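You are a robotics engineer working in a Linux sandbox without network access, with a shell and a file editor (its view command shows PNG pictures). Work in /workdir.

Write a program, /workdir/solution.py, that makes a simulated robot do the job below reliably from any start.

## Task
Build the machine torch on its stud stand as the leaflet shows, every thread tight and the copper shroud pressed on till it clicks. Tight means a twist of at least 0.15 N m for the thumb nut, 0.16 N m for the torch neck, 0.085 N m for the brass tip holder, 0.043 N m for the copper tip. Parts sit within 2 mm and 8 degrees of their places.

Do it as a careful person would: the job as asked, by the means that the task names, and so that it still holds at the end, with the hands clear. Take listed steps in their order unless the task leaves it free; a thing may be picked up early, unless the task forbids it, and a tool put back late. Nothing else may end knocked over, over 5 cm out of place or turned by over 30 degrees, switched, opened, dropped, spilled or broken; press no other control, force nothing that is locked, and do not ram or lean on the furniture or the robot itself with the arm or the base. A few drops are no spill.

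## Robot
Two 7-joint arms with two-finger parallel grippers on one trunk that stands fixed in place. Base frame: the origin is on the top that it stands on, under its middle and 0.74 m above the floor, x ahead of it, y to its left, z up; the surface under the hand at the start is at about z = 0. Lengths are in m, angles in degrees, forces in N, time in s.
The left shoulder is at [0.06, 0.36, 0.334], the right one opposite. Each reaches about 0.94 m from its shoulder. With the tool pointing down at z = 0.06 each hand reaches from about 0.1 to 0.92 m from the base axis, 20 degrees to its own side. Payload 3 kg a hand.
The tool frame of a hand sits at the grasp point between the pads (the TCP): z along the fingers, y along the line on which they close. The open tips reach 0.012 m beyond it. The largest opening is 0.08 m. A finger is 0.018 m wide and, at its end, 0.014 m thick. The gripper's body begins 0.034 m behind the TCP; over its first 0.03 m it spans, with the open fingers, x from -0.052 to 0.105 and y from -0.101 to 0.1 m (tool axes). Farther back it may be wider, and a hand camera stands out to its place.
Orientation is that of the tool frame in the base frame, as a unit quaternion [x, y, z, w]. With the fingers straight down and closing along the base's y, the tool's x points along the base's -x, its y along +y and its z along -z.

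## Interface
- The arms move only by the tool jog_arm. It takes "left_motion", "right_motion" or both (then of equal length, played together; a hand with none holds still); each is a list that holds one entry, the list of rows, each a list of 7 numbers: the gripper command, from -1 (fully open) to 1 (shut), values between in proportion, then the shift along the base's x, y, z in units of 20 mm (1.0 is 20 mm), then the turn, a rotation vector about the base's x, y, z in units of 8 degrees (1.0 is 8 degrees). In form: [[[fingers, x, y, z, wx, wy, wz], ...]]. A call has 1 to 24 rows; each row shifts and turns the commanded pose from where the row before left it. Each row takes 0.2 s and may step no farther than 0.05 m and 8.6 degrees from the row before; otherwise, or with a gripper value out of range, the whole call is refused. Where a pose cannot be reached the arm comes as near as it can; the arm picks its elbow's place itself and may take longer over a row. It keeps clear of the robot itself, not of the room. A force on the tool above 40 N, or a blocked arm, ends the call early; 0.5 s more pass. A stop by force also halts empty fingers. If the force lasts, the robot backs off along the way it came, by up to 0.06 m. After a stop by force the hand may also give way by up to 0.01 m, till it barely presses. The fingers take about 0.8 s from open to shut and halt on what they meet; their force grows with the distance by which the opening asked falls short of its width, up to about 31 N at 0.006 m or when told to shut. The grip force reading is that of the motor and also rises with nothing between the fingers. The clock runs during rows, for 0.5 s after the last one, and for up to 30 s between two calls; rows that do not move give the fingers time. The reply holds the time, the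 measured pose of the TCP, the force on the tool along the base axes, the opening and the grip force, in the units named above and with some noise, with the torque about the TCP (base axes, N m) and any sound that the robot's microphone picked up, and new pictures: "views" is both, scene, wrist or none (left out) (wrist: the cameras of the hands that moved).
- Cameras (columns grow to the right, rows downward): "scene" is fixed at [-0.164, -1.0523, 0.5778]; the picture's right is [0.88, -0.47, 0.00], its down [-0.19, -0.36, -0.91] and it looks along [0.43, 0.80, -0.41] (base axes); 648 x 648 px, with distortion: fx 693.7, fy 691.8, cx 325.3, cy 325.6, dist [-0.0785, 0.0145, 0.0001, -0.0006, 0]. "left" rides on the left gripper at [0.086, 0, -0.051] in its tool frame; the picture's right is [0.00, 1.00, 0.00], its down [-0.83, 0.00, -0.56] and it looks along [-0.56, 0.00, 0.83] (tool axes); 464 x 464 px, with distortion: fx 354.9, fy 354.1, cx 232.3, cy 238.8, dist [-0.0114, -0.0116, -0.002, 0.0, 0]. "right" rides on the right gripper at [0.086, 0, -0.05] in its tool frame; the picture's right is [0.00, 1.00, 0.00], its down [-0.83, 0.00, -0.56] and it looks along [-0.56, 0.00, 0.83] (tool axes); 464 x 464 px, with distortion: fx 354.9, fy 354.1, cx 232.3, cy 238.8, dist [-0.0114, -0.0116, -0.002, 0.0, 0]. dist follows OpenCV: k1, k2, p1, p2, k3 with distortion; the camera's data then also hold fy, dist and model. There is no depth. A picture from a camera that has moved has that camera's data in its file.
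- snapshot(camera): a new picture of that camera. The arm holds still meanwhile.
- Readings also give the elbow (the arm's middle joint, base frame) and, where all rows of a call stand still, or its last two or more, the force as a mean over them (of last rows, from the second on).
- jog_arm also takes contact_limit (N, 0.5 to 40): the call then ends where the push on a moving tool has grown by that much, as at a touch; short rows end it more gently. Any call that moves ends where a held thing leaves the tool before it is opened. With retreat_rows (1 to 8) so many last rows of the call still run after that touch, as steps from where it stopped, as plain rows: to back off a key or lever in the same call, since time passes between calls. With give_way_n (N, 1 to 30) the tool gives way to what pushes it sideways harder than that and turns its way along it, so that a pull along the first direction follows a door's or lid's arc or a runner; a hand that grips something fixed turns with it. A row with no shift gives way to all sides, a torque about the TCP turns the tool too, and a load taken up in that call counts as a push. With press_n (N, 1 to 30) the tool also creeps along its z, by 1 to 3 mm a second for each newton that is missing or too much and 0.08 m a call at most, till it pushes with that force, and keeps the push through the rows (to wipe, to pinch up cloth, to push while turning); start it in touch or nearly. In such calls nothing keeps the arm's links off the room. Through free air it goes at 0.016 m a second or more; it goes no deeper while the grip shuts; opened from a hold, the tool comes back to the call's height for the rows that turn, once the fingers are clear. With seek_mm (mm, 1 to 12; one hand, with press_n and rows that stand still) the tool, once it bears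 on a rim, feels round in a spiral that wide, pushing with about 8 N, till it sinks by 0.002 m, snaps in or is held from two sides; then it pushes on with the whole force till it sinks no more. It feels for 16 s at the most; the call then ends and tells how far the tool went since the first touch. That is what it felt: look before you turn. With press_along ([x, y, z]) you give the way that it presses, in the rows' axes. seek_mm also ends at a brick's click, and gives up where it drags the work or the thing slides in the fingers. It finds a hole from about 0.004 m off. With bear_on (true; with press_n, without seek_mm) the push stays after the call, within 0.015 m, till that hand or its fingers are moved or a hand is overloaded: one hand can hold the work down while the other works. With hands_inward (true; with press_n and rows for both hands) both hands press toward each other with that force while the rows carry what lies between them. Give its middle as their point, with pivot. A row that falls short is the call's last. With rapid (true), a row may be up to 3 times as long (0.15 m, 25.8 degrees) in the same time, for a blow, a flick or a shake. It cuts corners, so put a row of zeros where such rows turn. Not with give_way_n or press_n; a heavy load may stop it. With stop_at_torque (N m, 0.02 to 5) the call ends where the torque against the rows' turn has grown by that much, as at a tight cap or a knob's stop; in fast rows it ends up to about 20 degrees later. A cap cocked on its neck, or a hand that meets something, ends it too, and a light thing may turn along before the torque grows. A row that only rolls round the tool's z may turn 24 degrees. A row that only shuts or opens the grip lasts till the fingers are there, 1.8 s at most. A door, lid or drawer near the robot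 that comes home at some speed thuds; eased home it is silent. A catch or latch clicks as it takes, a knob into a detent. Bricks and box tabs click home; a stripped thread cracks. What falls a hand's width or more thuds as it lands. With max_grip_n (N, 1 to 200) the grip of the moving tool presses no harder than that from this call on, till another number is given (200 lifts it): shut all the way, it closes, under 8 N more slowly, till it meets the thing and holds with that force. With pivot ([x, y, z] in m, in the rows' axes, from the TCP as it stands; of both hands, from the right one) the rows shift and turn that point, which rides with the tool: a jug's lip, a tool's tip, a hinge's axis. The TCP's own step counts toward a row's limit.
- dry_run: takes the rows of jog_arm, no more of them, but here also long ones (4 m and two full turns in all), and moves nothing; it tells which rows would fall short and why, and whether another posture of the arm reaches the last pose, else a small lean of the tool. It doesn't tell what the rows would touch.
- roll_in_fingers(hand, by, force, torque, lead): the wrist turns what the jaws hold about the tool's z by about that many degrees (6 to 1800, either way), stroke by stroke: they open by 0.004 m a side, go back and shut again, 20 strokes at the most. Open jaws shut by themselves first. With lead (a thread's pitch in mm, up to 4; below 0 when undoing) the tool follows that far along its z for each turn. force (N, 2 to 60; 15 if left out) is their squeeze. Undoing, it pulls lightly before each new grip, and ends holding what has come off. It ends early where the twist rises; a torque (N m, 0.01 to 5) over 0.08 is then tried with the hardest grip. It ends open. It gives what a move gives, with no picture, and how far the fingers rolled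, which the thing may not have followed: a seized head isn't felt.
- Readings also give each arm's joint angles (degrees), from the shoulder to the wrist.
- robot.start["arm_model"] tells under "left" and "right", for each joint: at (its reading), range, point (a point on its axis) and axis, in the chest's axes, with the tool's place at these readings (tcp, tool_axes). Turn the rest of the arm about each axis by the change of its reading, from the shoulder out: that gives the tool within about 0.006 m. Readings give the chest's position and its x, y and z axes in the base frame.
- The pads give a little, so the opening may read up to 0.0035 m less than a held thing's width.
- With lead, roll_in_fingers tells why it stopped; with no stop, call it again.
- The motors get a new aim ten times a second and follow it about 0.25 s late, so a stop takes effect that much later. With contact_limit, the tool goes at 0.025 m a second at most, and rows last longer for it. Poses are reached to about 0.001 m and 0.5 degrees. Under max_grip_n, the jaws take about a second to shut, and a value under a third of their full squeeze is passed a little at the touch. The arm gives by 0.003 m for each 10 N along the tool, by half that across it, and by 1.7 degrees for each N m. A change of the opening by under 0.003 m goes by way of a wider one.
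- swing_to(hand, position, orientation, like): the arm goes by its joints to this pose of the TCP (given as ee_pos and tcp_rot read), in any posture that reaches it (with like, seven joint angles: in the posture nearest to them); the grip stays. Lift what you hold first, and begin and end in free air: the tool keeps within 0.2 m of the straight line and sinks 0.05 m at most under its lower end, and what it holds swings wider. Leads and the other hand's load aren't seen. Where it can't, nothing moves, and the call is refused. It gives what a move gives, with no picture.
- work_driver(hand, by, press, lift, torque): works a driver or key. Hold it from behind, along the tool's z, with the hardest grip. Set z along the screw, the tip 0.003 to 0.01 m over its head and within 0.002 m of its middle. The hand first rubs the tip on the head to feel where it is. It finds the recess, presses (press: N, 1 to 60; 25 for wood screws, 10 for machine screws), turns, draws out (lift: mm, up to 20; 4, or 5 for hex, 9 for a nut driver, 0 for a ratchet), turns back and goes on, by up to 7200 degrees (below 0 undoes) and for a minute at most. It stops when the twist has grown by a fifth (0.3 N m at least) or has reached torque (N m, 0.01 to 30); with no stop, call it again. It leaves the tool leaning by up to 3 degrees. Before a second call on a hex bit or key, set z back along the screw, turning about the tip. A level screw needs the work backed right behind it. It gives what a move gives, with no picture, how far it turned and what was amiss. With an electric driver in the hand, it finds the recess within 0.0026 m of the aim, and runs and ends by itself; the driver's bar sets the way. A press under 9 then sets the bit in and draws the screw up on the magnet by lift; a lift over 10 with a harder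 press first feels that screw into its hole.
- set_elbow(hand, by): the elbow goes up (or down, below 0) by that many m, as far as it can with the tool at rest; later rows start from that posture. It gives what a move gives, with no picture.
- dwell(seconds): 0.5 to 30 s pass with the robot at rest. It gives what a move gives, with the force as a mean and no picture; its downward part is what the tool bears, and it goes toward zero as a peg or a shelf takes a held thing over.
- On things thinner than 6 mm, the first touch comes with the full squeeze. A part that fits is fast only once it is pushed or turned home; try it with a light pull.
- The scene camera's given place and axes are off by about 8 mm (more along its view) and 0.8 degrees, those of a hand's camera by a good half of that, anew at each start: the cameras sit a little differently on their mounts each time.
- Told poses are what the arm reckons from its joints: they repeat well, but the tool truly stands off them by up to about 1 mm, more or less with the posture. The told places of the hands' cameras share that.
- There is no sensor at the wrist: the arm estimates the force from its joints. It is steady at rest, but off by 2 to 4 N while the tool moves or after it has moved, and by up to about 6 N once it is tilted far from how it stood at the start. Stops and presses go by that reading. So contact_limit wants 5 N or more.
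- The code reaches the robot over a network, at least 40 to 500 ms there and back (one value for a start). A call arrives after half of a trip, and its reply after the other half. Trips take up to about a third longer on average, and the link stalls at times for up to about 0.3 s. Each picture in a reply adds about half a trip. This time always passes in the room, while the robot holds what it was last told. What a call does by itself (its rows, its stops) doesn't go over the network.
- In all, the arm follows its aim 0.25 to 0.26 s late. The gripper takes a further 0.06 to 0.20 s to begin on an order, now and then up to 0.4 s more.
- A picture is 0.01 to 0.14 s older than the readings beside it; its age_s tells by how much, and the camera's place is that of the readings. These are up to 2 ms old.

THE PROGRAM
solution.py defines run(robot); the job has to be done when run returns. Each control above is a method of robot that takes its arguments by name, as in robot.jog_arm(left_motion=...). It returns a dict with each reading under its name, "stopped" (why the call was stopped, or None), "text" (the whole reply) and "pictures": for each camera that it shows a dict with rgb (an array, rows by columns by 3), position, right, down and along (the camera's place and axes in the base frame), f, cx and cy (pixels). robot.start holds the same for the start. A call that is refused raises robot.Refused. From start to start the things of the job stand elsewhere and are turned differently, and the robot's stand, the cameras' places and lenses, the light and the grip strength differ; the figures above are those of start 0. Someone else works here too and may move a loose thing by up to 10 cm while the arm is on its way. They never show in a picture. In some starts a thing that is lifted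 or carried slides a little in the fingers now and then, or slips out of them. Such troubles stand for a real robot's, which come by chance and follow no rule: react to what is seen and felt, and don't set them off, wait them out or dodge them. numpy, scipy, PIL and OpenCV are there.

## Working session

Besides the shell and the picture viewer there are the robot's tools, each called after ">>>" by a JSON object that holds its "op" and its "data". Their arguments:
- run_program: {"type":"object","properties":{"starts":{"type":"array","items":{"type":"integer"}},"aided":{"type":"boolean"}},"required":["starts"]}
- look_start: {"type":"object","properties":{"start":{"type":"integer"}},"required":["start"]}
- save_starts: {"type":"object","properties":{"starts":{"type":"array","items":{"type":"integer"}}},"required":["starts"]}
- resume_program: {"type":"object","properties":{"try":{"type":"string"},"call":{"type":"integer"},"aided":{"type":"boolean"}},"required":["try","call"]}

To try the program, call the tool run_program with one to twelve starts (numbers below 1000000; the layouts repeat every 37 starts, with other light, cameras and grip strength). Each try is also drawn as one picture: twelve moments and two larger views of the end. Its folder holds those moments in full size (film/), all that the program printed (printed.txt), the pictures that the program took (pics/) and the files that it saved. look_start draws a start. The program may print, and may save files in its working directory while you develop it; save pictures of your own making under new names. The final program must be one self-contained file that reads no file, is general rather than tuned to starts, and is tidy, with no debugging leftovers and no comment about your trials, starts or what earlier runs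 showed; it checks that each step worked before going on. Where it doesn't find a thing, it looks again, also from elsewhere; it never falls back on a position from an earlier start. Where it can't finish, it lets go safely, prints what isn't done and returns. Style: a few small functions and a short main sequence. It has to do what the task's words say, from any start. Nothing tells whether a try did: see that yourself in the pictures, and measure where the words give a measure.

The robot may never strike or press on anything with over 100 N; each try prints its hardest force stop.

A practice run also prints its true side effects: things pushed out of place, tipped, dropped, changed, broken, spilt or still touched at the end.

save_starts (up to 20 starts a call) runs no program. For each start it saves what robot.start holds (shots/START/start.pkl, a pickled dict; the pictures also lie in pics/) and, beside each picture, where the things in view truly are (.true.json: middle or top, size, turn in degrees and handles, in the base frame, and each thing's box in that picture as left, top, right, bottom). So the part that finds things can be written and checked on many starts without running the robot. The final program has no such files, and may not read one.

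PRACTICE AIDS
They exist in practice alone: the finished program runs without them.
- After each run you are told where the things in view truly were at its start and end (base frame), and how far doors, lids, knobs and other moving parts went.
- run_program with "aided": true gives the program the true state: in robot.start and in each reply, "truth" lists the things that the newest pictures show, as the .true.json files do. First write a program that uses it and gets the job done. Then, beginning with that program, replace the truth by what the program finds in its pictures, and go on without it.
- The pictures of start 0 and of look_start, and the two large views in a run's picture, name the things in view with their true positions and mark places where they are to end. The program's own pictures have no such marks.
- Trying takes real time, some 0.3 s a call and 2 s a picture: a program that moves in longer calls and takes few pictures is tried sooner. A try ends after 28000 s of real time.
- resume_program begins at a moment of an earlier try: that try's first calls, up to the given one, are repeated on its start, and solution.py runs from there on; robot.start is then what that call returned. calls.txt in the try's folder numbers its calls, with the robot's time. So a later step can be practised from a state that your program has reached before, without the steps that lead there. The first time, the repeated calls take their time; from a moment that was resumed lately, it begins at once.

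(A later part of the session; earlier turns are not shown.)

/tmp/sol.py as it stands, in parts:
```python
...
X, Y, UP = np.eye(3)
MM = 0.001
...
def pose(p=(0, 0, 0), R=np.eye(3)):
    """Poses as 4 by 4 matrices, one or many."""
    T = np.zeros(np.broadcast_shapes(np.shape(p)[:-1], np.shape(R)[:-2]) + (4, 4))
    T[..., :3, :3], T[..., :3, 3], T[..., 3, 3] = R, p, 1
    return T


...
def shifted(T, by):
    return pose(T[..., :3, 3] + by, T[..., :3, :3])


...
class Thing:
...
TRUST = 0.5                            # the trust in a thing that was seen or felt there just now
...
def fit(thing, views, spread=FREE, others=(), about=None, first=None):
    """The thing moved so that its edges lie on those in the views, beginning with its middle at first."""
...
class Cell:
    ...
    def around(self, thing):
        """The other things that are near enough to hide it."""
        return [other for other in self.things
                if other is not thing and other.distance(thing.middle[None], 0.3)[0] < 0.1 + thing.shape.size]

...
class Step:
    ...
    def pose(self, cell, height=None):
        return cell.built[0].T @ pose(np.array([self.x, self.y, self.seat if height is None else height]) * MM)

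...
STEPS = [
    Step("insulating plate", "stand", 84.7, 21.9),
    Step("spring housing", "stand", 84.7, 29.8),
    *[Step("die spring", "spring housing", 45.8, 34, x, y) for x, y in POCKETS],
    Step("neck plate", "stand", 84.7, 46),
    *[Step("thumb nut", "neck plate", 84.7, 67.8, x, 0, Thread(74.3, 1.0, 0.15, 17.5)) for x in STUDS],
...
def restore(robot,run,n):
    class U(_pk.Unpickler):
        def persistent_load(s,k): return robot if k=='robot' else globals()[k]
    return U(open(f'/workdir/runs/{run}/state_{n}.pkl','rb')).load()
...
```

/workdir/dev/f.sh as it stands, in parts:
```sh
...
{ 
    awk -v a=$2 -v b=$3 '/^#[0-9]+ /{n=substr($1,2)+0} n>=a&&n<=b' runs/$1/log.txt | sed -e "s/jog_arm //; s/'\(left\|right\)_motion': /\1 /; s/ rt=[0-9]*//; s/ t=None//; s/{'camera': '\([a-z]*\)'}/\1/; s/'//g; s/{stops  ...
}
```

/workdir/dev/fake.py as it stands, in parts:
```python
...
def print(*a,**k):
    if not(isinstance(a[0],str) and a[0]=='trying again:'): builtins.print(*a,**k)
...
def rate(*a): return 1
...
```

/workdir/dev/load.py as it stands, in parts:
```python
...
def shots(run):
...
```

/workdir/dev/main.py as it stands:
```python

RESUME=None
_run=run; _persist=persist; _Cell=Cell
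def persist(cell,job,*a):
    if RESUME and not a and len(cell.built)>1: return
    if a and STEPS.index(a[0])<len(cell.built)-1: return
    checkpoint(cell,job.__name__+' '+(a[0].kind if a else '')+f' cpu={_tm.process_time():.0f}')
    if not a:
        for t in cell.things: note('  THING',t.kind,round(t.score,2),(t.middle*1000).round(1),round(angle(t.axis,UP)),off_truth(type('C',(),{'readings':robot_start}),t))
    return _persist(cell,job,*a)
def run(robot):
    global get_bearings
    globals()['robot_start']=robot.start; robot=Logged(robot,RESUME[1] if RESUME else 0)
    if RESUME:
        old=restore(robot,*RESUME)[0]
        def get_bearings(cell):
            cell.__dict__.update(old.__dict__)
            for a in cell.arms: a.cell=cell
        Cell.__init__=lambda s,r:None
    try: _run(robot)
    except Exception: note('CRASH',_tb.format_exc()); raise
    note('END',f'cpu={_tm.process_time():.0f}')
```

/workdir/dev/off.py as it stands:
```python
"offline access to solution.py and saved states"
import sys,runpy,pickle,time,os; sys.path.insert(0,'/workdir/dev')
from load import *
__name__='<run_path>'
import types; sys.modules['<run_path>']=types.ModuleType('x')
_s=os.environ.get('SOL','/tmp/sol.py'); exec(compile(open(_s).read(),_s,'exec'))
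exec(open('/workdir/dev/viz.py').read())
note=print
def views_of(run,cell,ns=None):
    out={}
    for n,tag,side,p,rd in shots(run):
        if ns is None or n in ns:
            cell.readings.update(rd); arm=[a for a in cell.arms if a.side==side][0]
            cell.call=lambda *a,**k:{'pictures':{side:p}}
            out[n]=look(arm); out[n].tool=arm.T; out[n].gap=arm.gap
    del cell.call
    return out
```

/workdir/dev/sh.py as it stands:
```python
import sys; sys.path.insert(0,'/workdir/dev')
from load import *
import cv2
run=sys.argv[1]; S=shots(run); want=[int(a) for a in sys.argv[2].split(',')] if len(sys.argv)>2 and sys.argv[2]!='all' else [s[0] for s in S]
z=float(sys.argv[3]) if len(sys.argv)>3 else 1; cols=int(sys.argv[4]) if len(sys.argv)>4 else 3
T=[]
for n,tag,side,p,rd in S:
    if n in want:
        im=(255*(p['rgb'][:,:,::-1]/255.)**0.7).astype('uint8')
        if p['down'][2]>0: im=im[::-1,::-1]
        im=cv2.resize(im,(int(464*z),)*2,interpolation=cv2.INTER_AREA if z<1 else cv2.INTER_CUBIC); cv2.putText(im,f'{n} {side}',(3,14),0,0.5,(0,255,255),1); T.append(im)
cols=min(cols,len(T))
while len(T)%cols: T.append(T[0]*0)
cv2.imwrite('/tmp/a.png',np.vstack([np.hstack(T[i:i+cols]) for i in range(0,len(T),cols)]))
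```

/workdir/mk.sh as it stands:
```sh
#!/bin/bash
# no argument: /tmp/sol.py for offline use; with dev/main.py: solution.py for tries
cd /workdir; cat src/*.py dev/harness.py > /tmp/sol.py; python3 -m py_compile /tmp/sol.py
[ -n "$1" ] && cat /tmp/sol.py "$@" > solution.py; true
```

```bash
cd /workdir && grep -n "^def \|^class " src/c_vision.py; awk '/^def fit\(/{p=1} p' src/c_vision.py
```

```text
10:def sample(image, xy, how=cv2.INTER_LINEAR, border=cv2.BORDER_REPLICATE):
18:def pixels(image, xy):
22:def hidden(P, eye, things):
37:class View:
156:def leeway(thing, spread, about=None):
164:def fit(thing, views, spread=FREE, others=(), about=None, first=None):
186:def rate(thing, views, others=(), trust=0.0):
202:def clash(thing, others):
208:def merit(edge, colour, spill):
212:def glance(shape, T, sights, blur):
234:def track(thing, views, spread, others, about=None):
252:def in_sight(thing, view, others):
257:def spots(shape, sights, places):
279:def lowering(shape, spot, things):
298:def attitudes(kind):
313:def climb(kind, spot, sights, others):
335:def levelled(thing):
342:def refit(thing, views, others):
354:def settle_on(kind, middles, views, others):
368:def right_way_round(thing, views, others, doubt=1.0):
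385:def nearest_views(views, point):
389:def candidates(kind, views, known, tries):
403:def lacking(kind, known):
407:def add_fixtures(views, known):
419:def take_stock(views, known, mistaken=()):
def fit(thing, views, spread=FREE, others=(), about=None, first=None):
    """The thing moved so that its edges lie on those in the views, beginning with its middle at first."""
    columns, centre, size = leeway(thing, spread, about), pose(thing.shape.middle), thing.shape.size
    prior, start = inv(columns).T @ inv(columns), thing.T @ centre
    T = start if first is None else first
    for width in (14, 9, 6, 6, 4, 3, 2, 2, 1.5)[0 if size > 0.09 else 2 if size > 0.04 else 4:]:
        H, g = prior, prior @ np.r_[start[:3, 3] - T[:3, 3], np.radians(turn_of(start[:3, :3] @ T[:3, :3].T))]
        for view in views:
            P, xy, normals = view.outline(Thing(thing.kind, T @ inv(centre)), others)[:3]
            if len(P) < 5:
                continue
            offsets, clear = view.find_edges(xy, normals, width)
            push = np.column_stack([((view.project(P + 1e-4 * e) - xy) * normals).sum(1) * 1e4 for e in np.eye(3)])
            swell = (push * (P - T[:3, 3])).sum(1) * BLUR / size   # an outline may seem a little too large or too small
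            J = np.column_stack([push, np.cross(P - T[:3, 3], push), offsets, swell])
            sums = J.T @ (J * (clear / (1 + (offsets / (0.35 * width)) ** 2))[:, None])
            sums -= np.outer(sums[7], sums[7]) / (sums[7, 7] + 1)
            H, g = H + sums[:6, :6], g + sums[:6, 6]
        T = nudged(T, np.linalg.solve(H, g))
    return Thing(thing.kind, T @ inv(centre))


def rate(thing, views, others=(), trust=0.0):
    """How well the views bear the thing out, from 0 to 1, by its edges and, the less it is trusted, by its colours."""
    sums, weight = np.zeros(3), 0
    for view in views:
        _, xy, normals, faces, bits, share = view.outline(thing, others)
        if len(xy) > 4 and len(faces) > 2:
            play = (0.4 * MM + 0.008 * thing.shape.size) * view.focal[0] / view.depth(thing.middle)
            edge = view.edge_share(xy, normals, max(1.2, play))
            halo = view.project(apply(thing.T, thing.shape.halo(apply(inv(thing.T), view.eye))))
            left = view.unexplained(others)
            colour = 0.35 * (pixels(view.colours, faces) & bits > 0) + 0.65 * (pixels(left, faces) & bits > 0)
            sums += share * np.array([edge, trust + (1 - trust) * colour.mean(), np.mean(pixels(left, halo) & thing.shape.hues > 0)])
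            weight += share
    return merit(*sums / max(weight, 0.01)) * min(1, weight / np.clip(0.6 * len(views), 0.6, 1.4))


def clash(thing, others):
    """Which share of the thing would lie in the table or in another thing."""
    inside = apply(thing.T, thing.shape.skin - 2.5 * MM * thing.shape.normals)
    return max([np.mean(inside[:, 2] < 0)] + [other.shape.is_solid(apply(inv(other.T), inside)).mean() for other in others])


def merit(edge, colour, spill):
    return edge * np.minimum(1, colour / 0.8) ** 0.7 * (1 - spill) ** 1.5


def glance(shape, T, sights, blur):
    """A quick, rough rating of many poses of the shape's middle."""
    sums = weight = 0
    for view, colours in sights:
        toward = np.einsum("nij,ni->nj", T[:, :3, :3], view.eye - T[:, :3, 3])
        used, index = np.unique((toward @ OUTLOOKS.T).argmax(1), return_inverse=True)
        points, bits = (np.array(part)[index] for part in zip(*map(shape.outlook, used)))
        P = apply(T.astype(np.float32), points)
        xy = view.project(P)
        shown = view.shows(P[:, :48], xy[:, :48])
        along = xy[:, 48:96] - xy[:, :48]
        width = max(1.2, float(blur * view.focal[0] / view.depth(T[0, :3, 3])))
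        normals = along @ QUARTER * (width / (np.hypot(along[..., :1], along[..., 1:]) + 1e-6))
        step = sample(view.tones, xy[:, :48] + normals) - sample(view.tones, xy[:, :48] - normals)
        step = np.einsum("nij,nij->ni", step, step)
        seen = pixels(colours, xy[:, 96:])
        sums = sums + np.array([(shown * step / (step + (EDGE * (2.25 + 0.75 * width)) ** 2)).mean(1),
                                (seen[:, :32] & bits > 0).mean(1), (seen[:, 32:] & shape.hues > 0).mean(1)])
        weight = weight + shown.mean(1)
    return merit(*np.minimum(1, sums / np.maximum(weight, min(len(sights), 1.6))))


def track(thing, views, spread, others, about=None):
    """The thing found again, and rated, where it may have moved by about the spread."""
    rng, best, columns = np.random.default_rng(0), thing.T @ pose(thing.shape.middle), leeway(thing, spread, about)

    def odds(middles):
        return np.exp(-0.05 * ((middles - thing.middle) ** 2).sum(-1) / np.linalg.norm(columns[:3], 2) ** 2)

    sights = [(view, view.unexplained(others)) for view in views]
    for scale in (1.5, 0.6, 0.25):
        steps = scale * rng.normal(0, 1, (200, 6)) @ columns.T * (np.arange(200) > 0)[:, None]
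        T = pose(best[:3, 3] + steps[:, :3], Rotation.from_rotvec(steps[:, 3:]).as_matrix() @ best[:3, :3])
        best = T[(glance(thing.shape, T, sights, 0.3 * scale * max(spread[:3]) * MM) * odds(T[:, :3, 3])).argmax()]
    near, far = (fit(thing, views, spread, others, about, first) for first in (None, best))
    for option in (near, far):
        option.score = rate(option, views, others, TRUST)
    return far if far.score * odds(far.middle) > 1.1 * near.score * odds(near.middle) else near


def in_sight(thing, view, others):
    """Whether the view bears the thing out, as far as it can show it."""
    return rate(thing, [view], others, TRUST) >= FAINT * min(1, view.outline(thing, others)[-1] / 0.6)


def spots(shape, sights, places):
    """Of the places, those where two or more views show a patch of the shape's colours, the best first."""
    bits = np.bitwise_or.reduce(shape.colours[shape.colours != BIT["white"]])
    small_and_grey = not shape.hues and shape.round
    total, count = np.zeros((2, len(places)))
    for view, colours in sights:
        xy = view.project(places)
        shown = view.shows(places, xy)
        if shown.any():
            mask = (colours & GREYS > 0) * view.detail if small_and_grey else (colours & bits > 0).astype(np.float32)
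            size = 1 + round(0.8 * shape.width * view.focal[0] / np.median(view.depth(places[shown])))
            patch = cv2.blur(mask, (size, size)) - 0.8 * cv2.blur(mask, (4 * size, 4 * size))
            total[shown] += np.sqrt(sample(patch, xy[shown]).clip(0))
            count += shown
    evidence = (total / (count + 0.2)) ** 2 * (count > 1)
    least = max(0.03, 0.2 * evidence.max(initial=0))
    while evidence.max(initial=0) > least:
        spot = places[evidence.argmax()]
        evidence[np.linalg.norm((places - spot) * [1, 1, 0.4], axis=1) < max(min(1.7 * shape.radius, 0.06), 0.7 * shape.height)] = 0
        yield spot


def lowering(shape, spot, things):
    """A function that lowers poses of the shape's middle onto the table or the level things near the spot."""
    cells = (np.arange(100) - 50) * 2 * MM
    floor, heights = grid(spot[1] + cells, spot[0] + cells, [0])[:, [1, 0, 2]], np.zeros(100 * 100, np.float32)
    for thing in things:
        if thing.axis[2] > 0.99 and thing.distance(spot[None], 0.1)[0] < 0.08:
            local = apply(inv(thing.T), floor) * [1, 1, 0]
            for solid in thing.shape.solids:
                over = solid.distance(local + (solid.z0 + solid.z1) / 2 * UP) < -1.5 * MM
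                heights[over] = np.maximum(heights[over], thing.T[2, 3] + solid.z1)
    feet = (shape.edges[::1 + len(shape.edges) // 60] - shape.middle) * [1, 1, shape.height / np.ptp(shape.edges[:, 2])]

    def lower(T):
        P = apply(T, feet)
        under = pixels(heights.reshape(100, 100), (P[..., :2] - spot[:2]) / (2 * MM) + 50)
        return shifted(T, (under - P[..., 2]).max(1)[:, None] * UP)
    return lower


def attitudes(kind):
    """The ways in which a thing of that kind may rest, and which of them are level."""
    if kind in FIXTURES:
        tilts = [(0, 0, yaw) for yaw in range(0, 360, 12)]
    elif kind in PLATES:
        tilts = [(tilt, way, yaw) for tilt, way in ((0, 0), (20, 0), (20, 90), (20, 180), (20, 270)) for yaw in range(0, 180, 15)]
    else:
        ends = (0,) if kind in TWO_ENDED else (0, 180)
        tilts = [(end, 0, yaw) for end in ends for yaw in range(0, 60, 60 if SHAPES[kind].round else 20)]
        tilts += [(tilt, 90, yaw) for tilt in (90, 72, 108)[:3 if kind in LONG_PARTS else 1] for yaw in range(0, 180 * len(ends), 15)]
        tilts += [(abs(end - tilt), 0, yaw + tilt) for end in ends for tilt in (30, 60) for yaw in range(0, 360, 60)]
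    tilt, way, yaw = np.array(tilts, float).T
    return turn(UP, yaw + way) @ turn(Y, tilt) @ turn(UP, -way), tilt % 90 == 0


def climb(kind, spot, sights, others):
    """The few likeliest resting poses of the middle near the spot: the best of a grid, bettered by ever smaller steps."""
    shape, rng = SHAPES[kind], np.random.default_rng(0)
    lower = lowering(shape, spot, [] if kind in FIXTURES else others)
    R, level = attitudes(kind)
    shift = 0.11 * shape.width
    offsets = grid(np.arange(-2, 3), np.arange(-2, 3), [0]) * 1.4 * shift + np.linspace(-0.4, 0.4, 25)[rng.permutation(25), None] * (
        R[:, None, :, 2] * max(0, shape.height - shape.width) + R[:, None, :, 0] * (2 * shape.radius - shape.width) * (kind in PLATES))
    T = pose(spot + offsets, R[:, None])
    for keep in (20, 16, 12, 9, 7, 5, 4, 4):
        T = lower(T.reshape(-1, 4, 4)).reshape(T.shape)
        ratings = glance(shape, T.reshape(-1, 4, 4), sights, 0.6 * shift).reshape(T.shape[:2])
        order = np.argsort(-ratings.max(1) * np.where(level, 1, 0.9))[:keep]
        best, level = T[order, ratings.argmax(1)[order]], level[order]
        steps = rng.normal(0, 1, (len(best), 16, 6)) * shift * np.repeat([1, 1.5 / shape.size], 3) * (np.arange(16) > 0)[:, None]
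        steps[level, :, 3:5] = 0
        R = Rotation.from_rotvec(steps[..., 3:].reshape(-1, 3)).as_matrix().reshape(-1, 16, 3, 3)
        T = pose(best[:, None, :3, 3] + steps[..., :3], R @ best[:, None, :3, :3])
        shift = max(0.66 * shift, 0.3 * MM)
    return best


def levelled(thing):
    """The thing turned about its middle till it stands or lies level."""
    tilt, middle = angle(thing.axis, UP), pose(thing.shape.middle)
    slant = unit(np.cross(UP, thing.axis)) * math.radians(90 * round(tilt / 90) - tilt)
    return Thing(thing.kind, nudged(thing.T @ middle, np.r_[0, 0, 0, slant]) @ inv(middle))


def refit(thing, views, others):
    """The thing fitted to the views and rated: level, unless it clearly fits better at a slant."""
    options = []
    if angle(thing.axis, levelled(thing).axis) < 15:
        options.append((fit(levelled(thing), views, LEVEL), 1.4 if thing.kind in FIXTURES else 1))
    if thing.kind not in FIXTURES:
        options.append((fit(thing, views), 0.9))
    for option, odds in options:
        option.score = rate(option, views, others) * odds * max(0, 1 - 4 * clash(option, others))
    return max((option for option, _ in options), key=lambda option: option.score)


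def settle_on(kind, middles, views, others):
    """The best thing that comes of these poses of its middle, or of turning the best of them about."""
    shape = SHAPES[kind]
    distinct = [T for i, T in enumerate(middles) if not any(
        np.linalg.norm(T[:3, 3] - U[:3, 3]) < 2 * MM and angle(T[:3, 2], U[:3, 2]) < 10
        and (shape.round or angle(T[:3, 0], U[:3, 0]) < 5) for U in middles[:i])]
    things = [refit(Thing(kind, T @ pose(-shape.middle)), views, others) for T in distinct[:4]]
    flips = [turn(UP, a) for a in (90, 180, 270)] if kind in FIXTURES else [turn(X, 180)] * (kind not in PLATES + TWO_ENDED)
    for _ in range(2 if kind in FIXTURES else 1):
        best = max(things, key=lambda thing: thing.score)
        things += [refit(Thing(kind, best.T @ pose(shape.middle, R) @ pose(-shape.middle)), views, others) for R in flips]
    return max(things, key=lambda thing: thing.score)


def right_way_round(thing, views, others, doubt=1.0):
    """The thing, or a thumb nut turned end for end about its knurl if that fits better, above all by its hole."""
    def support(option, view):
        seen = track(option, [view], (1, 1, 1, 1, 1, 0.01), others)
        P, xy, normals = view.outline(seen, others)[:3]
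        mouth = np.linalg.norm(apply(inv(seen.T), P)[:, :2], axis=1) < 4 * MM
        facing = min(0.3, abs(unit(view.eye - seen.middle) @ seen.axis))
        return seen.score + (facing * view.edge_share(xy[mouth], normals[mouth], 1.6) if mouth.sum() > 5 else 0)

    if thing.kind != "thumb nut":
        return thing
    knurl = thing.shape.solids[1]
    reverse = replace(thing, T=thing.T @ pose((knurl.z0 + knurl.z1) * UP, turn(X, 180)))
    note('   ends', [round(sum(support(option, view) for view in views), 2) for option in (thing, reverse)])
    return reverse if sum(support(reverse, view) - doubt * support(thing, view) for view in views) > 0 else thing


def nearest_views(views, point):
    return sorted((view for view in views if view.shows(point[None])[0]), key=lambda view: np.linalg.norm(view.eye - point))[:4]


def candidates(kind, views, known, tries):
    """Things of that kind that the views may show besides the known ones."""
    shape, sights = SHAPES[kind], {view: view.unexplained(known) for view in views}
    step = max(3 * MM, shape.width / 8)
    heights = [0.01] if kind in FIXTURES else np.arange(0.006, max(shape.height / 2, shape.width / 2) + 0.02, 0.01)
    eyes = np.array([view.eye for view in views])
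    places = grid(np.arange(0.06, 0.62, step), np.arange(eyes[:, 1].min() - 0.2, eyes[:, 1].max() + 0.2, step), heights)
    places = places.astype(np.float32)
    for spot in islice(spots(shape, sights.items(), places), tries):
        close = nearest_views(views, spot)
        near = [thing for thing in known if thing.distance(spot[None], 0.2)[0] < 0.1 + shape.radius]
        yield settle_on(kind, climb(kind, spot, [(view, sights[view]) for view in close], near), close, near)


def lacking(kind, known):
    return COUNTS.get(kind, 1) - sum(thing.kind == kind for thing in known)


def add_fixtures(views, known):
    """Adds to the known things the stand and the boards, where they are missing and the views show them."""
    for kind in (kind for kind in FIXTURES if lacking(kind, known)):
        best = Thing(kind, pose())
        for thing in candidates(kind, views, known, 10):
            best = max(best, thing, key=lambda option: option.score)
            if best.score > 0.5:
                break
        if best.score > SURE:
            known.append(best)


def take_stock(views, known, mistaken=()):
    """Adds to the known things those missing parts that the views show. Where kinds compete, the best fit wins."""
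    def worth(thing):
        return thing.score / (1 + 0.5 * any(m.kind == thing.kind and apart(m.T, thing.T)[0] < 0.015 for m in mistaken))

    for group in (PLATES, LONG_PARTS, SMALL_PARTS, PARTS):
        found = [thing for kind in group if lacking(kind, known)
                 for thing in candidates(kind, views, known, lacking(kind, known) + 2 + 2 * (not SHAPES[kind].hues))]
        while found := [thing for thing in found if lacking(thing.kind, known) and worth(thing) > LIKELY]:
            known.append(max(found, key=worth))
            found.remove(known[-1])
            for i, thing in enumerate(found):
                if known[-1].distance(thing.middle[None], 0.2)[0] < thing.shape.size + 0.02:
                    found[i] = refit(thing, nearest_views(views, thing.middle), known)
```

```bash
cd /workdir && for r in 134 144; do grep -a -B5 "^MISHAP" runs/031_start$r/log.txt | cut -c1-270 | sed -e "s/jog_arm //; s/ rt=[0-9]*//; s/'//g" ; done; grep -av "^#" runs/031_start134/log.txt | grep -a -B12 -A8 "come off" | cut -c1-150
```

```text
#272 t=424.7 {left_motion: 2x[0.5, 0.473, -0.255, -1.024, 0.061, 0.073, 0.022]} p=[0.3338, -0.0134, 0.3806] F=[-1.1, 3.8, 1.5] M=[-0.34, -0.32, -0.22] g=0.0196 0.0N   
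#273 t=None snapshot {camera: left}   
   home_in 0.44 0.44 [ 0.5  1.2 -1.2] [ 0.8 -0.6  1.8] <-0 1 0 t27/153>
#274 t=426.2 {left_motion: 1x[0.5, 0.264, -0.217, -0.822, -0.016, -0.219, 0.185], contact_limit: 10} p=[0.339, -0.0172, 0.3647] F=[-1.6, 4.6, 2.3] M=[-0.5, -0.15, -0.26] g=0.0196 0.1N   
#275 t=427.5 {left_motion: 1x[0.5, 0.24, -0.128, -0.535, 0.0, 0.0, -0.0], contact_limit: 8} p=[0.3421, -0.0187, 0.359] F=[-2.9, 5.9, 0.6] M=[-0.62, -0.41, -0.29] g=0.0196 0.1N STOP 1 (left hand): TOUCH (hand on the other arm)  
MISHAP the left hand is held up
--
#652 t=970.0 {left_motion: 2x[1.0, -0.3, 0.018, 0.687, 0.0, -0.0, 0.0]} p=[0.3363, -0.0562, 0.1994] F=[-0.7, 3.8, 0.3] M=[-0.26, -0.13, -0.25] g=0.0208 26.8N   
#653 t=972.4 swing_to right[-20, 20, 0, 125, 32, 77, -178] p=[0.4919, -0.4222, 0.1385] F=[-1.9, 0.8, 2.7] M=[-0.21, -0.34, -0.06] g=0.0307 0.1N   
#654 t=974.8 swing_to right[-50, 10, 0, 120, 0, 50, -178] p=[0.428, -0.7966, 0.2397] F=[-0.3, 0.9, 1.9] M=[-0.25, -0.26, 0.07] g=0.0307 0.1N   
#655 t=None snapshot {camera: left}   
   check_grip 0.37 0.41 [ 0.1 -0.2 -0.1] [ 0.3 -0.3 -0.2] 2.5  <0 0 -2 t24/23>
MISHAP the hand finds no way to set the thumb nut down
--
#762 t=1132.0 {right_motion: 10x[1.0, 0.0, -0.0, -0.003, 0.0, -0.0, -3.0]} p=[0.2891, 0.2685, 0.0875] F=[0.1, -4.2, 2.5] M=[-0.43, 0.06, 0.04] g=0.021 12.9N   
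#763 t=1133.4 {right_motion: 1x[0.228, 0.0, 0.0, 0.0, 0.0, 0.0, 0.0]} p=[0.2891, 0.2685, 0.0874] F=[1.2, 0.8, 0.8] M=[-0.2, 0.08, 0.03] g=0.031 0.1N   
#764 t=1136.0 {right_motion: 10x[0.228, -0.0, 0.0, 0.0, -0.0, 0.0, 2.997]} p=[0.2892, 0.2692, 0.0882] F=[1.0, 3.1, 0.7] M=[-0.53, -0.04, -0.12] g=0.031 0.1N   
#765 t=None snapshot {camera: right}   
   stroke height 4.2 0.11 [  51.   42.   22.   98.  -21.   44. -144.] <-0 1 2 t0/0>
MISHAP the thumb nut has come off its thread
#154 t=None snapshot {camera: right}   
   home_in 0.75 0.82 [ 0.2  0.  -0.1] [-0.  -0.   0.1] <0 -0 0 t0/0>
#155 t=260.4 {right_motion: 2x[-0.478, 0.006, 0.001, -1.128, -0.0, -0.0, 0.004]} p=[0.1971, 0.0702, 0.0447] F=[-0.2, -1.4, 0.6] M=[0.16, 0.09, -0.07] g=0.0594 0.2N   
#156 t=None snapshot {camera: right}   
   home_in 0.52 0.05 [ 0.3  0.  -0.1] [-0.  -0.   0.1] <29 72 0 t0/0>
MISHAP the spring housing is not where it was
--
#631 t=975.5 {right_motion: 2x[0.228, 0.044, 0.661, -0.864, -0.019, -0.009, 0.003]} p=[0.3975, -0.0251, 0.2529] F=[-0.2, -3.4, -1.5] M=[0.51, 0.1, 0.02] g=0.0309 0.1N   
#632 t=None snapshot {camera: right}   
   home_in 0.43 0.42 [1.4 0.7 2.2] [-0.1 -0.   0.4] <-1 -0 -1 t58/59>
#633 t=977.2 {right_motion: 1x[0.228, 0.013, 0.506, -0.75, 0.028, 0.017, 0.038], contact_limit: 10} p=[0.3976, -0.0145, 0.2382] F=[0.5, -2.7, 0.2] M=[0.25, 0.22, 0.05] g=0.0309 0.1N   
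#634 t=978.5 {right_motion: 1x[0.228, 0.003, 0.341, -0.494, 0.0, -0.0, 0.0], contact_limit: 8} p=[0.3985, -0.013, 0.2358] F=[0.2, -1.8, -0.4] M=[0.37, 0.05, 0.02] g=0.0309 0.3N STOP 1 (right hand): TOUCH (hand on the other arm)  
MISHAP the right hand is held up
--
#1120 t=None snapshot {camera: left}   
   home_in 0.3 0.22 [ 0.  -0.1  0.6] [ 0.  -0.  -0.2] <-0 1 -1 t180/0>
#1121 t=1738.9 {left_motion: 2x[0.528, -0.195, -0.013, -1.093, 0.0, -0.0, -0.013]} p=[0.2162, -0.249, 0.0495] F=[0.9, -0.5, -2.5] M=[-0.02, 0.21, 0.04] g=0.0186 0.1N   
#1122 t=None snapshot {camera: left}   
   home_in 0.19 0.11 [ 0.1 -0.   0.2] [-0.  -0.  -0.2] <-0 1 -1 t180/0>
MISHAP the copper tip is not where it was
--
#1254 t=1937.7 {right_motion: 1x[1.0, 0.0, 0.0, 0.0, 0.0, 0.0, 0.0], max_grip_n: 31} p=[0.2469, -0.0968, 0.03] F=[0.7, -0.9, 2.1] M=[0.3, 0.09, -0.13] g=0.0264 31.6N   
#1255 t=1938.8 {right_motion: 2x[1.0, -0.0, -0.008, 0.38, -0.003, -0.005, 0.004]} p=[0.2479, -0.0972, 0.0451] F=[-1.6, -1.1, -0.2] M=[0.37, -0.11, -0.14] g=0.0264 30.9N   
#1256 t=1939.9 {right_motion: 2x[1.0, 0.042, 0.07, 0.746, 0.0, 0.0, 0.0]} p=[0.2483, -0.0948, 0.0746] F=[0.3, -1.4, 1.0] M=[0.35, 0.19, -0.03] g=0.0264 0.1N   
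#1257 t=None snapshot {camera: right}   
   check_grip 0.12 0.12 [0.  0.7 1.4] [-0.1  0.   0.1] -0.8  <6 43 42 t64/90>
MISHAP the copper shroud has shifted in the fingers
#1258 t=1941.5 swing_to right[23, 2, 1, 162, 14, 26, -87] p=[0.2481, -0.0946, 0.0747] F=[0.9, -1.6, 1.0] M=[0.29, 0.04, -0.19] g=0.0 0.1N STOP stopped (right hand): the held thing left the tool {stopped (right hand): the held thing left the tool; the commande
#1259 t=1942.5 {right_motion: 1x[1, 0, 0, 0, 0, 0, 0]} p=[0.2483, -0.0946, 0.0746] F=[0.9, -1.7, 1.2] M=[0.34, 0.02, -0.24] g=0.0 0.1N   
MISHAP the copper shroud slipped out of the fingers
   as seen 1 0.52 [-0.5 -0.3 -0.1] [ 0.   -0.    0.18]
   in place 0.4 [0.4 0.  5.7] 3.8 <-1 1 -1 t4/0>
   home_in 0.44 0.44 [ 0.7  0.3 -0.3] [0.  0.  0.1] <-0 1 -0 t0/0>
   home_in 0.42 0.47 [ 0.6  0.3 -0.1] [ 0.  -0.   0.1] <-0 1 -0 t0/0>
   come_down [  75.   39.   -6.   99.    5.   42. -158.] height 6.36
   stroke height 6.04 0.37 [  57.   40.   15.   99.  -14.   43. -147.] <-0 1 -0 t0/0>
   stroke height 5.71 0.36 [  55.   40.   16.   99.  -16.   43. -146.] <-0 1 0 t0/0>
   stroke height 5.66 0.28 [  56.   40.   15.   99.  -15.   43. -147.] <-0 1 1 t0/0>
   stroke height 4.99 0.27 [  51.   42.   22.   98.  -20.   44. -144.] <-0 1 1 t0/0>
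   stroke height 4.49 0.29 [  50.   42.   22.   98.  -20.   44. -144.] <-0 1 1 t0/0>
   stroke height 4.14 0.17 [  50.   42.   23.   98.  -22.   44. -143.] <-0 1 2 t0/0>
   stroke height 4.2 0.11 [  51.   42.   22.   98.  -21.   44. -144.] <-0 1 2 t0/0>
MISHAP the thumb nut has come off its thread
   as seen 2 0.53 [0.1 0.1 0.9] [ 0.   -0.    0.52]
   in place 0.44 [ 0.7 -0.2  1.1] 1.8 <0 1 -0 t2/0>
   home_in 0.35 0.33 [ 0.2 -0.  -1.9] [0.  0.  0.1] <-0 1 -0 t0/0>
   home_in 0.43 0.57 [ 0.1 -0.  -2. ] [0.  0.  0.1] <-0 1 -0 t0/0>
   come_down [  76.   40.   -6.   99.    6.   42. -159.] height 2.14
   stroke height 2.47 0.27 [  58.   40.   13.   99.  -13.   42. -148.] <-0 1 1 t0/0>
   stroke height 1.91 0.25 [  57.   40.   14.   99.  -14.   42. -148.] <-0 1 2 t0/0>
   stroke height 1.78 0.28 [  58.   41.   13.   98.  -13.   42. -148.] <-0 1 1 t0/0>
```

```bash
cd /workdir && cat dev/load.py | head -30; ls runs/031_start119/state*; grep -a -B1 "stroke height" runs/031_start119/log.txt | grep -a snapshot | head -24 | cut -d' ' -f1 | tr -d '#' | tr '\n' ','; ls runs/031_start134/state*;  grep -a -B1 "stroke height" runs/031_start134/log.txt | grep -a snapshot | head -24 | cut -d' ' -f1 | tr -d '#' | tr '\n' ','; sed -n 95,156p src/c_vision.py
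```

```text
import pickle,re,numpy as np
def calls(run):
    f=open(f'/workdir/runs/{run}/calls.pkl','rb'); L=[]
    while True:
        try: L.append(pickle.load(f))
        except (EOFError,pickle.UnpicklingError): return L
def shots(run):
    "snapshots: (call number, tag line, side, picture, readings)"
    L=calls(run); tags={}; tag=''
    for l in open(f'/workdir/runs/{run}/log.txt'):
        m=re.match(r'#(\d+) ',l)
        if m: tags[int(m.group(1))]=tag
        elif not l.startswith('#'): tag=l.strip()
    rd={}; out=[]
    for n,c in enumerate(L):
        name,kw,r=c[:3]
        if len(c)>3: n=c[3]
        if isinstance(r,str): continue
        rd={**rd,**r}
        if name=='snapshot': out.append((n,tags.get(n,''),kw['camera'],r['pictures'][kw['camera']],rd))
    return out
runs/031_start119/state_1074.pkl
runs/031_start119/state_1122.pkl
runs/031_start119/state_1256.pkl
runs/031_start119/state_126.pkl
runs/031_start119/state_164.pkl
runs/031_start119/state_267.pkl
runs/031_start119/state_314.pkl
runs/031_start119/state_365.pkl
runs/031_start119/state_409.pkl
runs/031_start119/state_456.pkl
runs/031_start119/state_501.pkl
runs/031_start119/state_660.pkl
runs/031_start119/state_827.pkl
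runs/031_start119/state_93.pkl
runs/031_start119/state_930.pkl
runs/031_start119/state_971.pkl
566,572,578,585,592,598,621,627,633,640,646,652,740,746,752,758,765,772,778,784,807,813,819,890,runs/031_start134/state_1083.pkl
runs/031_start134/state_1162.pkl
runs/031_start134/state_1265.pkl
runs/031_start134/state_144.pkl
runs/031_start134/state_188.pkl
runs/031_start134/state_223.pkl
runs/031_start134/state_337.pkl
runs/031_start134/state_380.pkl
runs/031_start134/state_426.pkl
runs/031_start134/state_474.pkl
runs/031_start134/state_605.pkl
runs/031_start134/state_808.pkl
runs/031_start134/state_907.pkl
runs/031_start134/state_966.pkl
runs/031_start134/state_97.pkl
535,541,547,554,560,566,572,579,585,591,597,727,733,740,746,753,759,765,788,794,800,867,873,879,        stretch = 1 + rr * (k1 + rr * k2) + 2 * (p2 * x + p1 * y)
        return np.stack([(x * stretch + rr * p2) * self.focal[0] + self.centre[0],
                         (y * stretch + rr * p1) * self.focal[1] + self.centre[1]], -1)

    def rays(self, xy):
        """The rays through the pixels, in the camera's frame."""
        K = np.array([[self.focal[0], 0, self.centre[0]], [0, self.focal[1], self.centre[1]], [0, 0, 1]])
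        flat = cv2.undistortPoints(np.asarray(xy, float).reshape(-1, 1, 2), K, np.array(self.dist))[:, 0]
        return np.column_stack([flat, np.ones(len(flat))])

    def depth(self, P):
        return np.maximum((P - self.eye) @ self.T[:3, 2], 0.01)

    def shows(self, P, xy=None):
        """Which of the points are in the picture and not behind the robot."""
        xy = self.project(P) if xy is None else xy
        inside = np.abs(xy - self.size / 2) < self.size / 2 - 4
        return inside[..., 0] & inside[..., 1] & (pixels(self.robot, xy) * MM > self.depth(P))

    def outline(self, thing, others=()):
        """The thing's edge points in sight (in the room, in the picture), their normals, and its faces in sight."""
        edges, tangents, skin, colours = thing.shape.seen_from(apply(inv(thing.T), self.eye))
        P = apply(thing.T, np.vstack([edges, skin]))
        xy = self.project(P)
        covers = [*others, *(load for load in self.carried if load.kind != thing.kind)]
        shown = self.shows(P, xy) & ~hidden(P, self.eye, covers)
        a, b = np.flatnonzero(shown[:len(edges)]), shown[len(edges):]
        along = unit(self.project(P[a] + 1e-4 * tangents[a] @ thing.T[:3, :3].T) - xy[a])
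        return P[a], xy[a], along @ QUARTER, xy[len(edges):][b], colours[b], shown.mean()

    def find_edges(self, xy, normals, width):
        """For each point, the offset along its normal to the likeliest edge, and how clear that edge is (0 to 1)."""
        offsets = np.arange(-width - 1, width + 1.01, 0.5)
        line = xy[:, None] + offsets[:, None] * normals[:, None]
        profiles = [sample(self.tones, line + k * (normals @ QUARTER)[:, None]) for k in (-1, 0, 1)]
        profile = sum(profiles) / 3
        slope = np.linalg.norm(profile[:, 2:] - profile[:, :-2], axis=2)
        left, middle, right = slope[:, :-2], slope[:, 1:-1], slope[:, 2:]
        power = np.maximum(middle ** 2 - 0.5 * ((profiles[2] - profiles[0])[:, 2:-2] ** 2).sum(2), 0)   # a crossing edge has none
        offsets = offsets[2:-2]
        merit = power ** 0.25 * (middle >= left) * (middle >= right) * np.exp(-0.7 * (offsets / width) ** 2)
        best = np.arange(len(xy)), merit.argmax(1)
        l, m, r = left[best], middle[best], right[best]
        between = np.clip(0.25 * (l - r) / np.minimum(l - 2 * m + r, -1e-9), -0.3, 0.3)
        return offsets[best[1]] + between, (merit[best] > 0) * power[best] / (power[best] + EDGE ** 2)

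    def edge_share(self, xy, normals, tolerance):
        """Which share of an outline lies on edges, in the direction in which it does so least."""
        offsets, clear = self.find_edges(xy, normals, round(3.4 * tolerance) / 2)
        found = normals.T @ (normals * (clear * np.exp(-(offsets / tolerance) ** 2))[:, None])
        return np.linalg.eigvals(inv(normals.T @ normals + 0.01 * np.eye(2)) @ found).real.min()


# ------------------------------------------------------------------ finding things in pictures

FREE = (20, 20, 20, 20, 20, 20)        # how far a guess may be off: mm along x, y, z and degrees about them
LEVEL = (20, 20, 0.3, 0.001, 0.001, 20)
FAINT, LIKELY, SURE = 0.14, 0.2, 0.28  # the least ratings of a thing that is kept in sight, found, and checked off
TRUST = 0.5                            # the trust in a thing that was seen or felt there just now


def leeway(thing, spread, about=None):
```

```bash
cd /workdir && ./mk.sh && cat > /tmp/t.py <<'E'
exec(open('/workdir/dev/off.py').read())
for run,st,ns in (('031_start119',501,[566,572,578,585,592,598,621,627,633,640,646,652]),('031_start134',605,[727,733,740,746,753,759,765,788,794,800])):
    cell=restore(None,run,st)[0]; V=views_of(run,cell,ns); R={n:rd for n,_,_,_,rd in shots(run)}
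    step=[s for s in STEPS if s.kind=='thumb nut'][0 if st==501 else 1]; others=cell.around(Thing('thumb nut',step.pose(cell)))
    ims=[]
    for n in ns:
        v=V[n]; tr=min([t for t in R[n]['truth'] if t['name']=='thumb nut'],key=lambda t:np.linalg.norm(np.array(t['centre'])-v.tool[:3,3]))
        T=step.pose(cell); base=T[2,3]; T[:2,3]=v.tool[:2,3]; row=[]
        for h in np.arange(0,8.1,1):
            s=fit(Thing('thumb nut',shifted(T,h*MM*UP)),[v],(0.15,0.15,1.2,0.001,0.001,0.001),others); row.append('%.1f:%.2f'%((s.T[2,3]-base)*1000,rate(s,[v],others,TRUST)))
        print(n,'true',round((tr['centre'][2]-0.0075-base)*1000,1),'tool',round((v.tool[2,3]-0.0175-base)*1000,1),' '.join(row))
E
python3 /tmp/t.py; python3 dev/sh.py 031_start119 566,585,598,621,640,652 1 3
```

```text
566 true 6.2 tool 6.1 -0.5:0.15 0.8:0.16 2.3:0.18 3.1:0.19 4.0:0.17 5.5:0.61 5.6:0.61 7.0:0.33 7.8:0.22
572 true 5.2 tool 5.9 -0.2:0.15 1.5:0.22 1.5:0.23 3.0:0.19 4.6:0.58 4.7:0.62 6.1:0.32 6.7:0.22 7.9:0.11
578 true 4.2 tool 4.8 -0.4:0.16 1.4:0.22 1.6:0.21 3.1:0.20 4.4:0.60 4.5:0.64 5.8:0.29 6.4:0.26 8.1:0.08
585 true 4.2 tool 3.9 0.1:0.08 0.9:0.17 2.0:0.20 3.7:0.55 3.8:0.58 4.8:0.29 5.9:0.24 7.0:0.12 8.2:0.09
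592 true 3.2 tool 5.1 -0.0:0.19 1.4:0.17 2.8:0.48 3.2:0.61 3.3:0.59 4.6:0.29 5.7:0.16 6.9:0.15 8.0:0.10
598 true 2.2 tool 4.1 0.1:0.10 1.2:0.18 2.6:0.63 2.7:0.64 4.1:0.31 4.7:0.22 6.3:0.15 6.9:0.08 7.7:0.11
621 true 2.2 tool 2.2 0.3:0.15 1.1:0.17 2.2:0.57 2.4:0.58 3.8:0.36 4.5:0.20 5.7:0.14 6.9:0.09 8.1:0.10
627 true 1.2 tool 1.9 0.1:0.15 1.2:0.62 1.3:0.56 2.7:0.27 4.3:0.10 4.8:0.16 5.7:0.07 7.1:0.11 8.1:0.12
633 true 0.2 tool 0.9 0.6:0.67 0.7:0.67 2.0:0.33 2.8:0.23 4.3:0.10 5.1:0.08 5.8:0.07 6.9:0.11 8.2:0.09
640 true 0.2 tool 1.7 0.6:0.67 0.6:0.67 1.9:0.29 2.8:0.19 4.2:0.12 4.9:0.10 5.7:0.05 6.8:0.18 8.3:0.10
646 true 0.2 tool 0.5 0.7:0.54 0.7:0.56 2.0:0.32 3.0:0.19 3.8:0.10 5.2:0.10 6.1:0.05 6.8:0.06 8.2:0.11
652 true 0.2 tool 0.4 0.4:0.62 0.5:0.62 1.8:0.32 2.7:0.22 3.8:0.07 4.9:0.09 6.0:0.05 6.6:0.07 8.2:0.09
727 true 5.9 tool 5.6 -0.1:0.07 1.1:0.08 2.2:0.18 3.0:0.10 3.9:0.13 5.7:0.46 5.8:0.47 6.8:0.27 7.3:0.27
733 true 4.9 tool 4.7 0.0:0.07 1.4:0.15 2.2:0.17 3.5:0.12 4.9:0.45 5.0:0.46 5.6:0.36 6.5:0.26 8.2:0.07
740 true 3.9 tool 5.2 0.2:0.15 0.7:0.12 2.1:0.11 3.8:0.48 3.9:0.50 4.6:0.37 5.4:0.28 6.8:0.05 8.0:0.11
746 true 3.9 tool 3.8 -0.2:0.15 1.5:0.11 2.6:0.19 3.3:0.53 3.6:0.51 4.8:0.30 5.5:0.11 7.3:0.11 7.8:0.09
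753 true 2.9 tool 3.7 -0.6:0.16 1.5:0.13 2.3:0.15 3.3:0.31 3.8:0.29 4.6:0.22 6.7:0.11 6.8:0.11 8.2:0.07
759 true 1.9 tool 3.7 0.6:0.13 1.1:0.15 2.5:0.48 2.5:0.49 3.9:0.28 5.0:0.12 6.4:0.12 6.7:0.10 7.9:0.06
765 true 1.9 tool 3.1 1.1:0.48 1.2:0.50 1.5:0.50 2.7:0.29 3.8:0.06 5.0:0.10 5.6:0.09 6.9:0.06 8.1:0.10
788 true 0.9 tool 1.3 0.7:0.49 0.8:0.48 2.3:0.26 2.4:0.27 4.6:0.11 4.8:0.11 6.0:0.09 7.0:0.11 7.5:0.11
794 true -0.1 tool 1.6 0.3:0.43 0.4:0.44 1.8:0.29 2.7:0.12 4.2:0.09 4.7:0.09 5.9:0.09 7.1:0.15 7.3:0.15
800 true -0.1 tool -0.3 0.2:0.45 0.3:0.44 1.7:0.28 2.7:0.10 4.2:0.10 4.9:0.07 5.8:0.07 6.9:0.13 7.8:0.05
```

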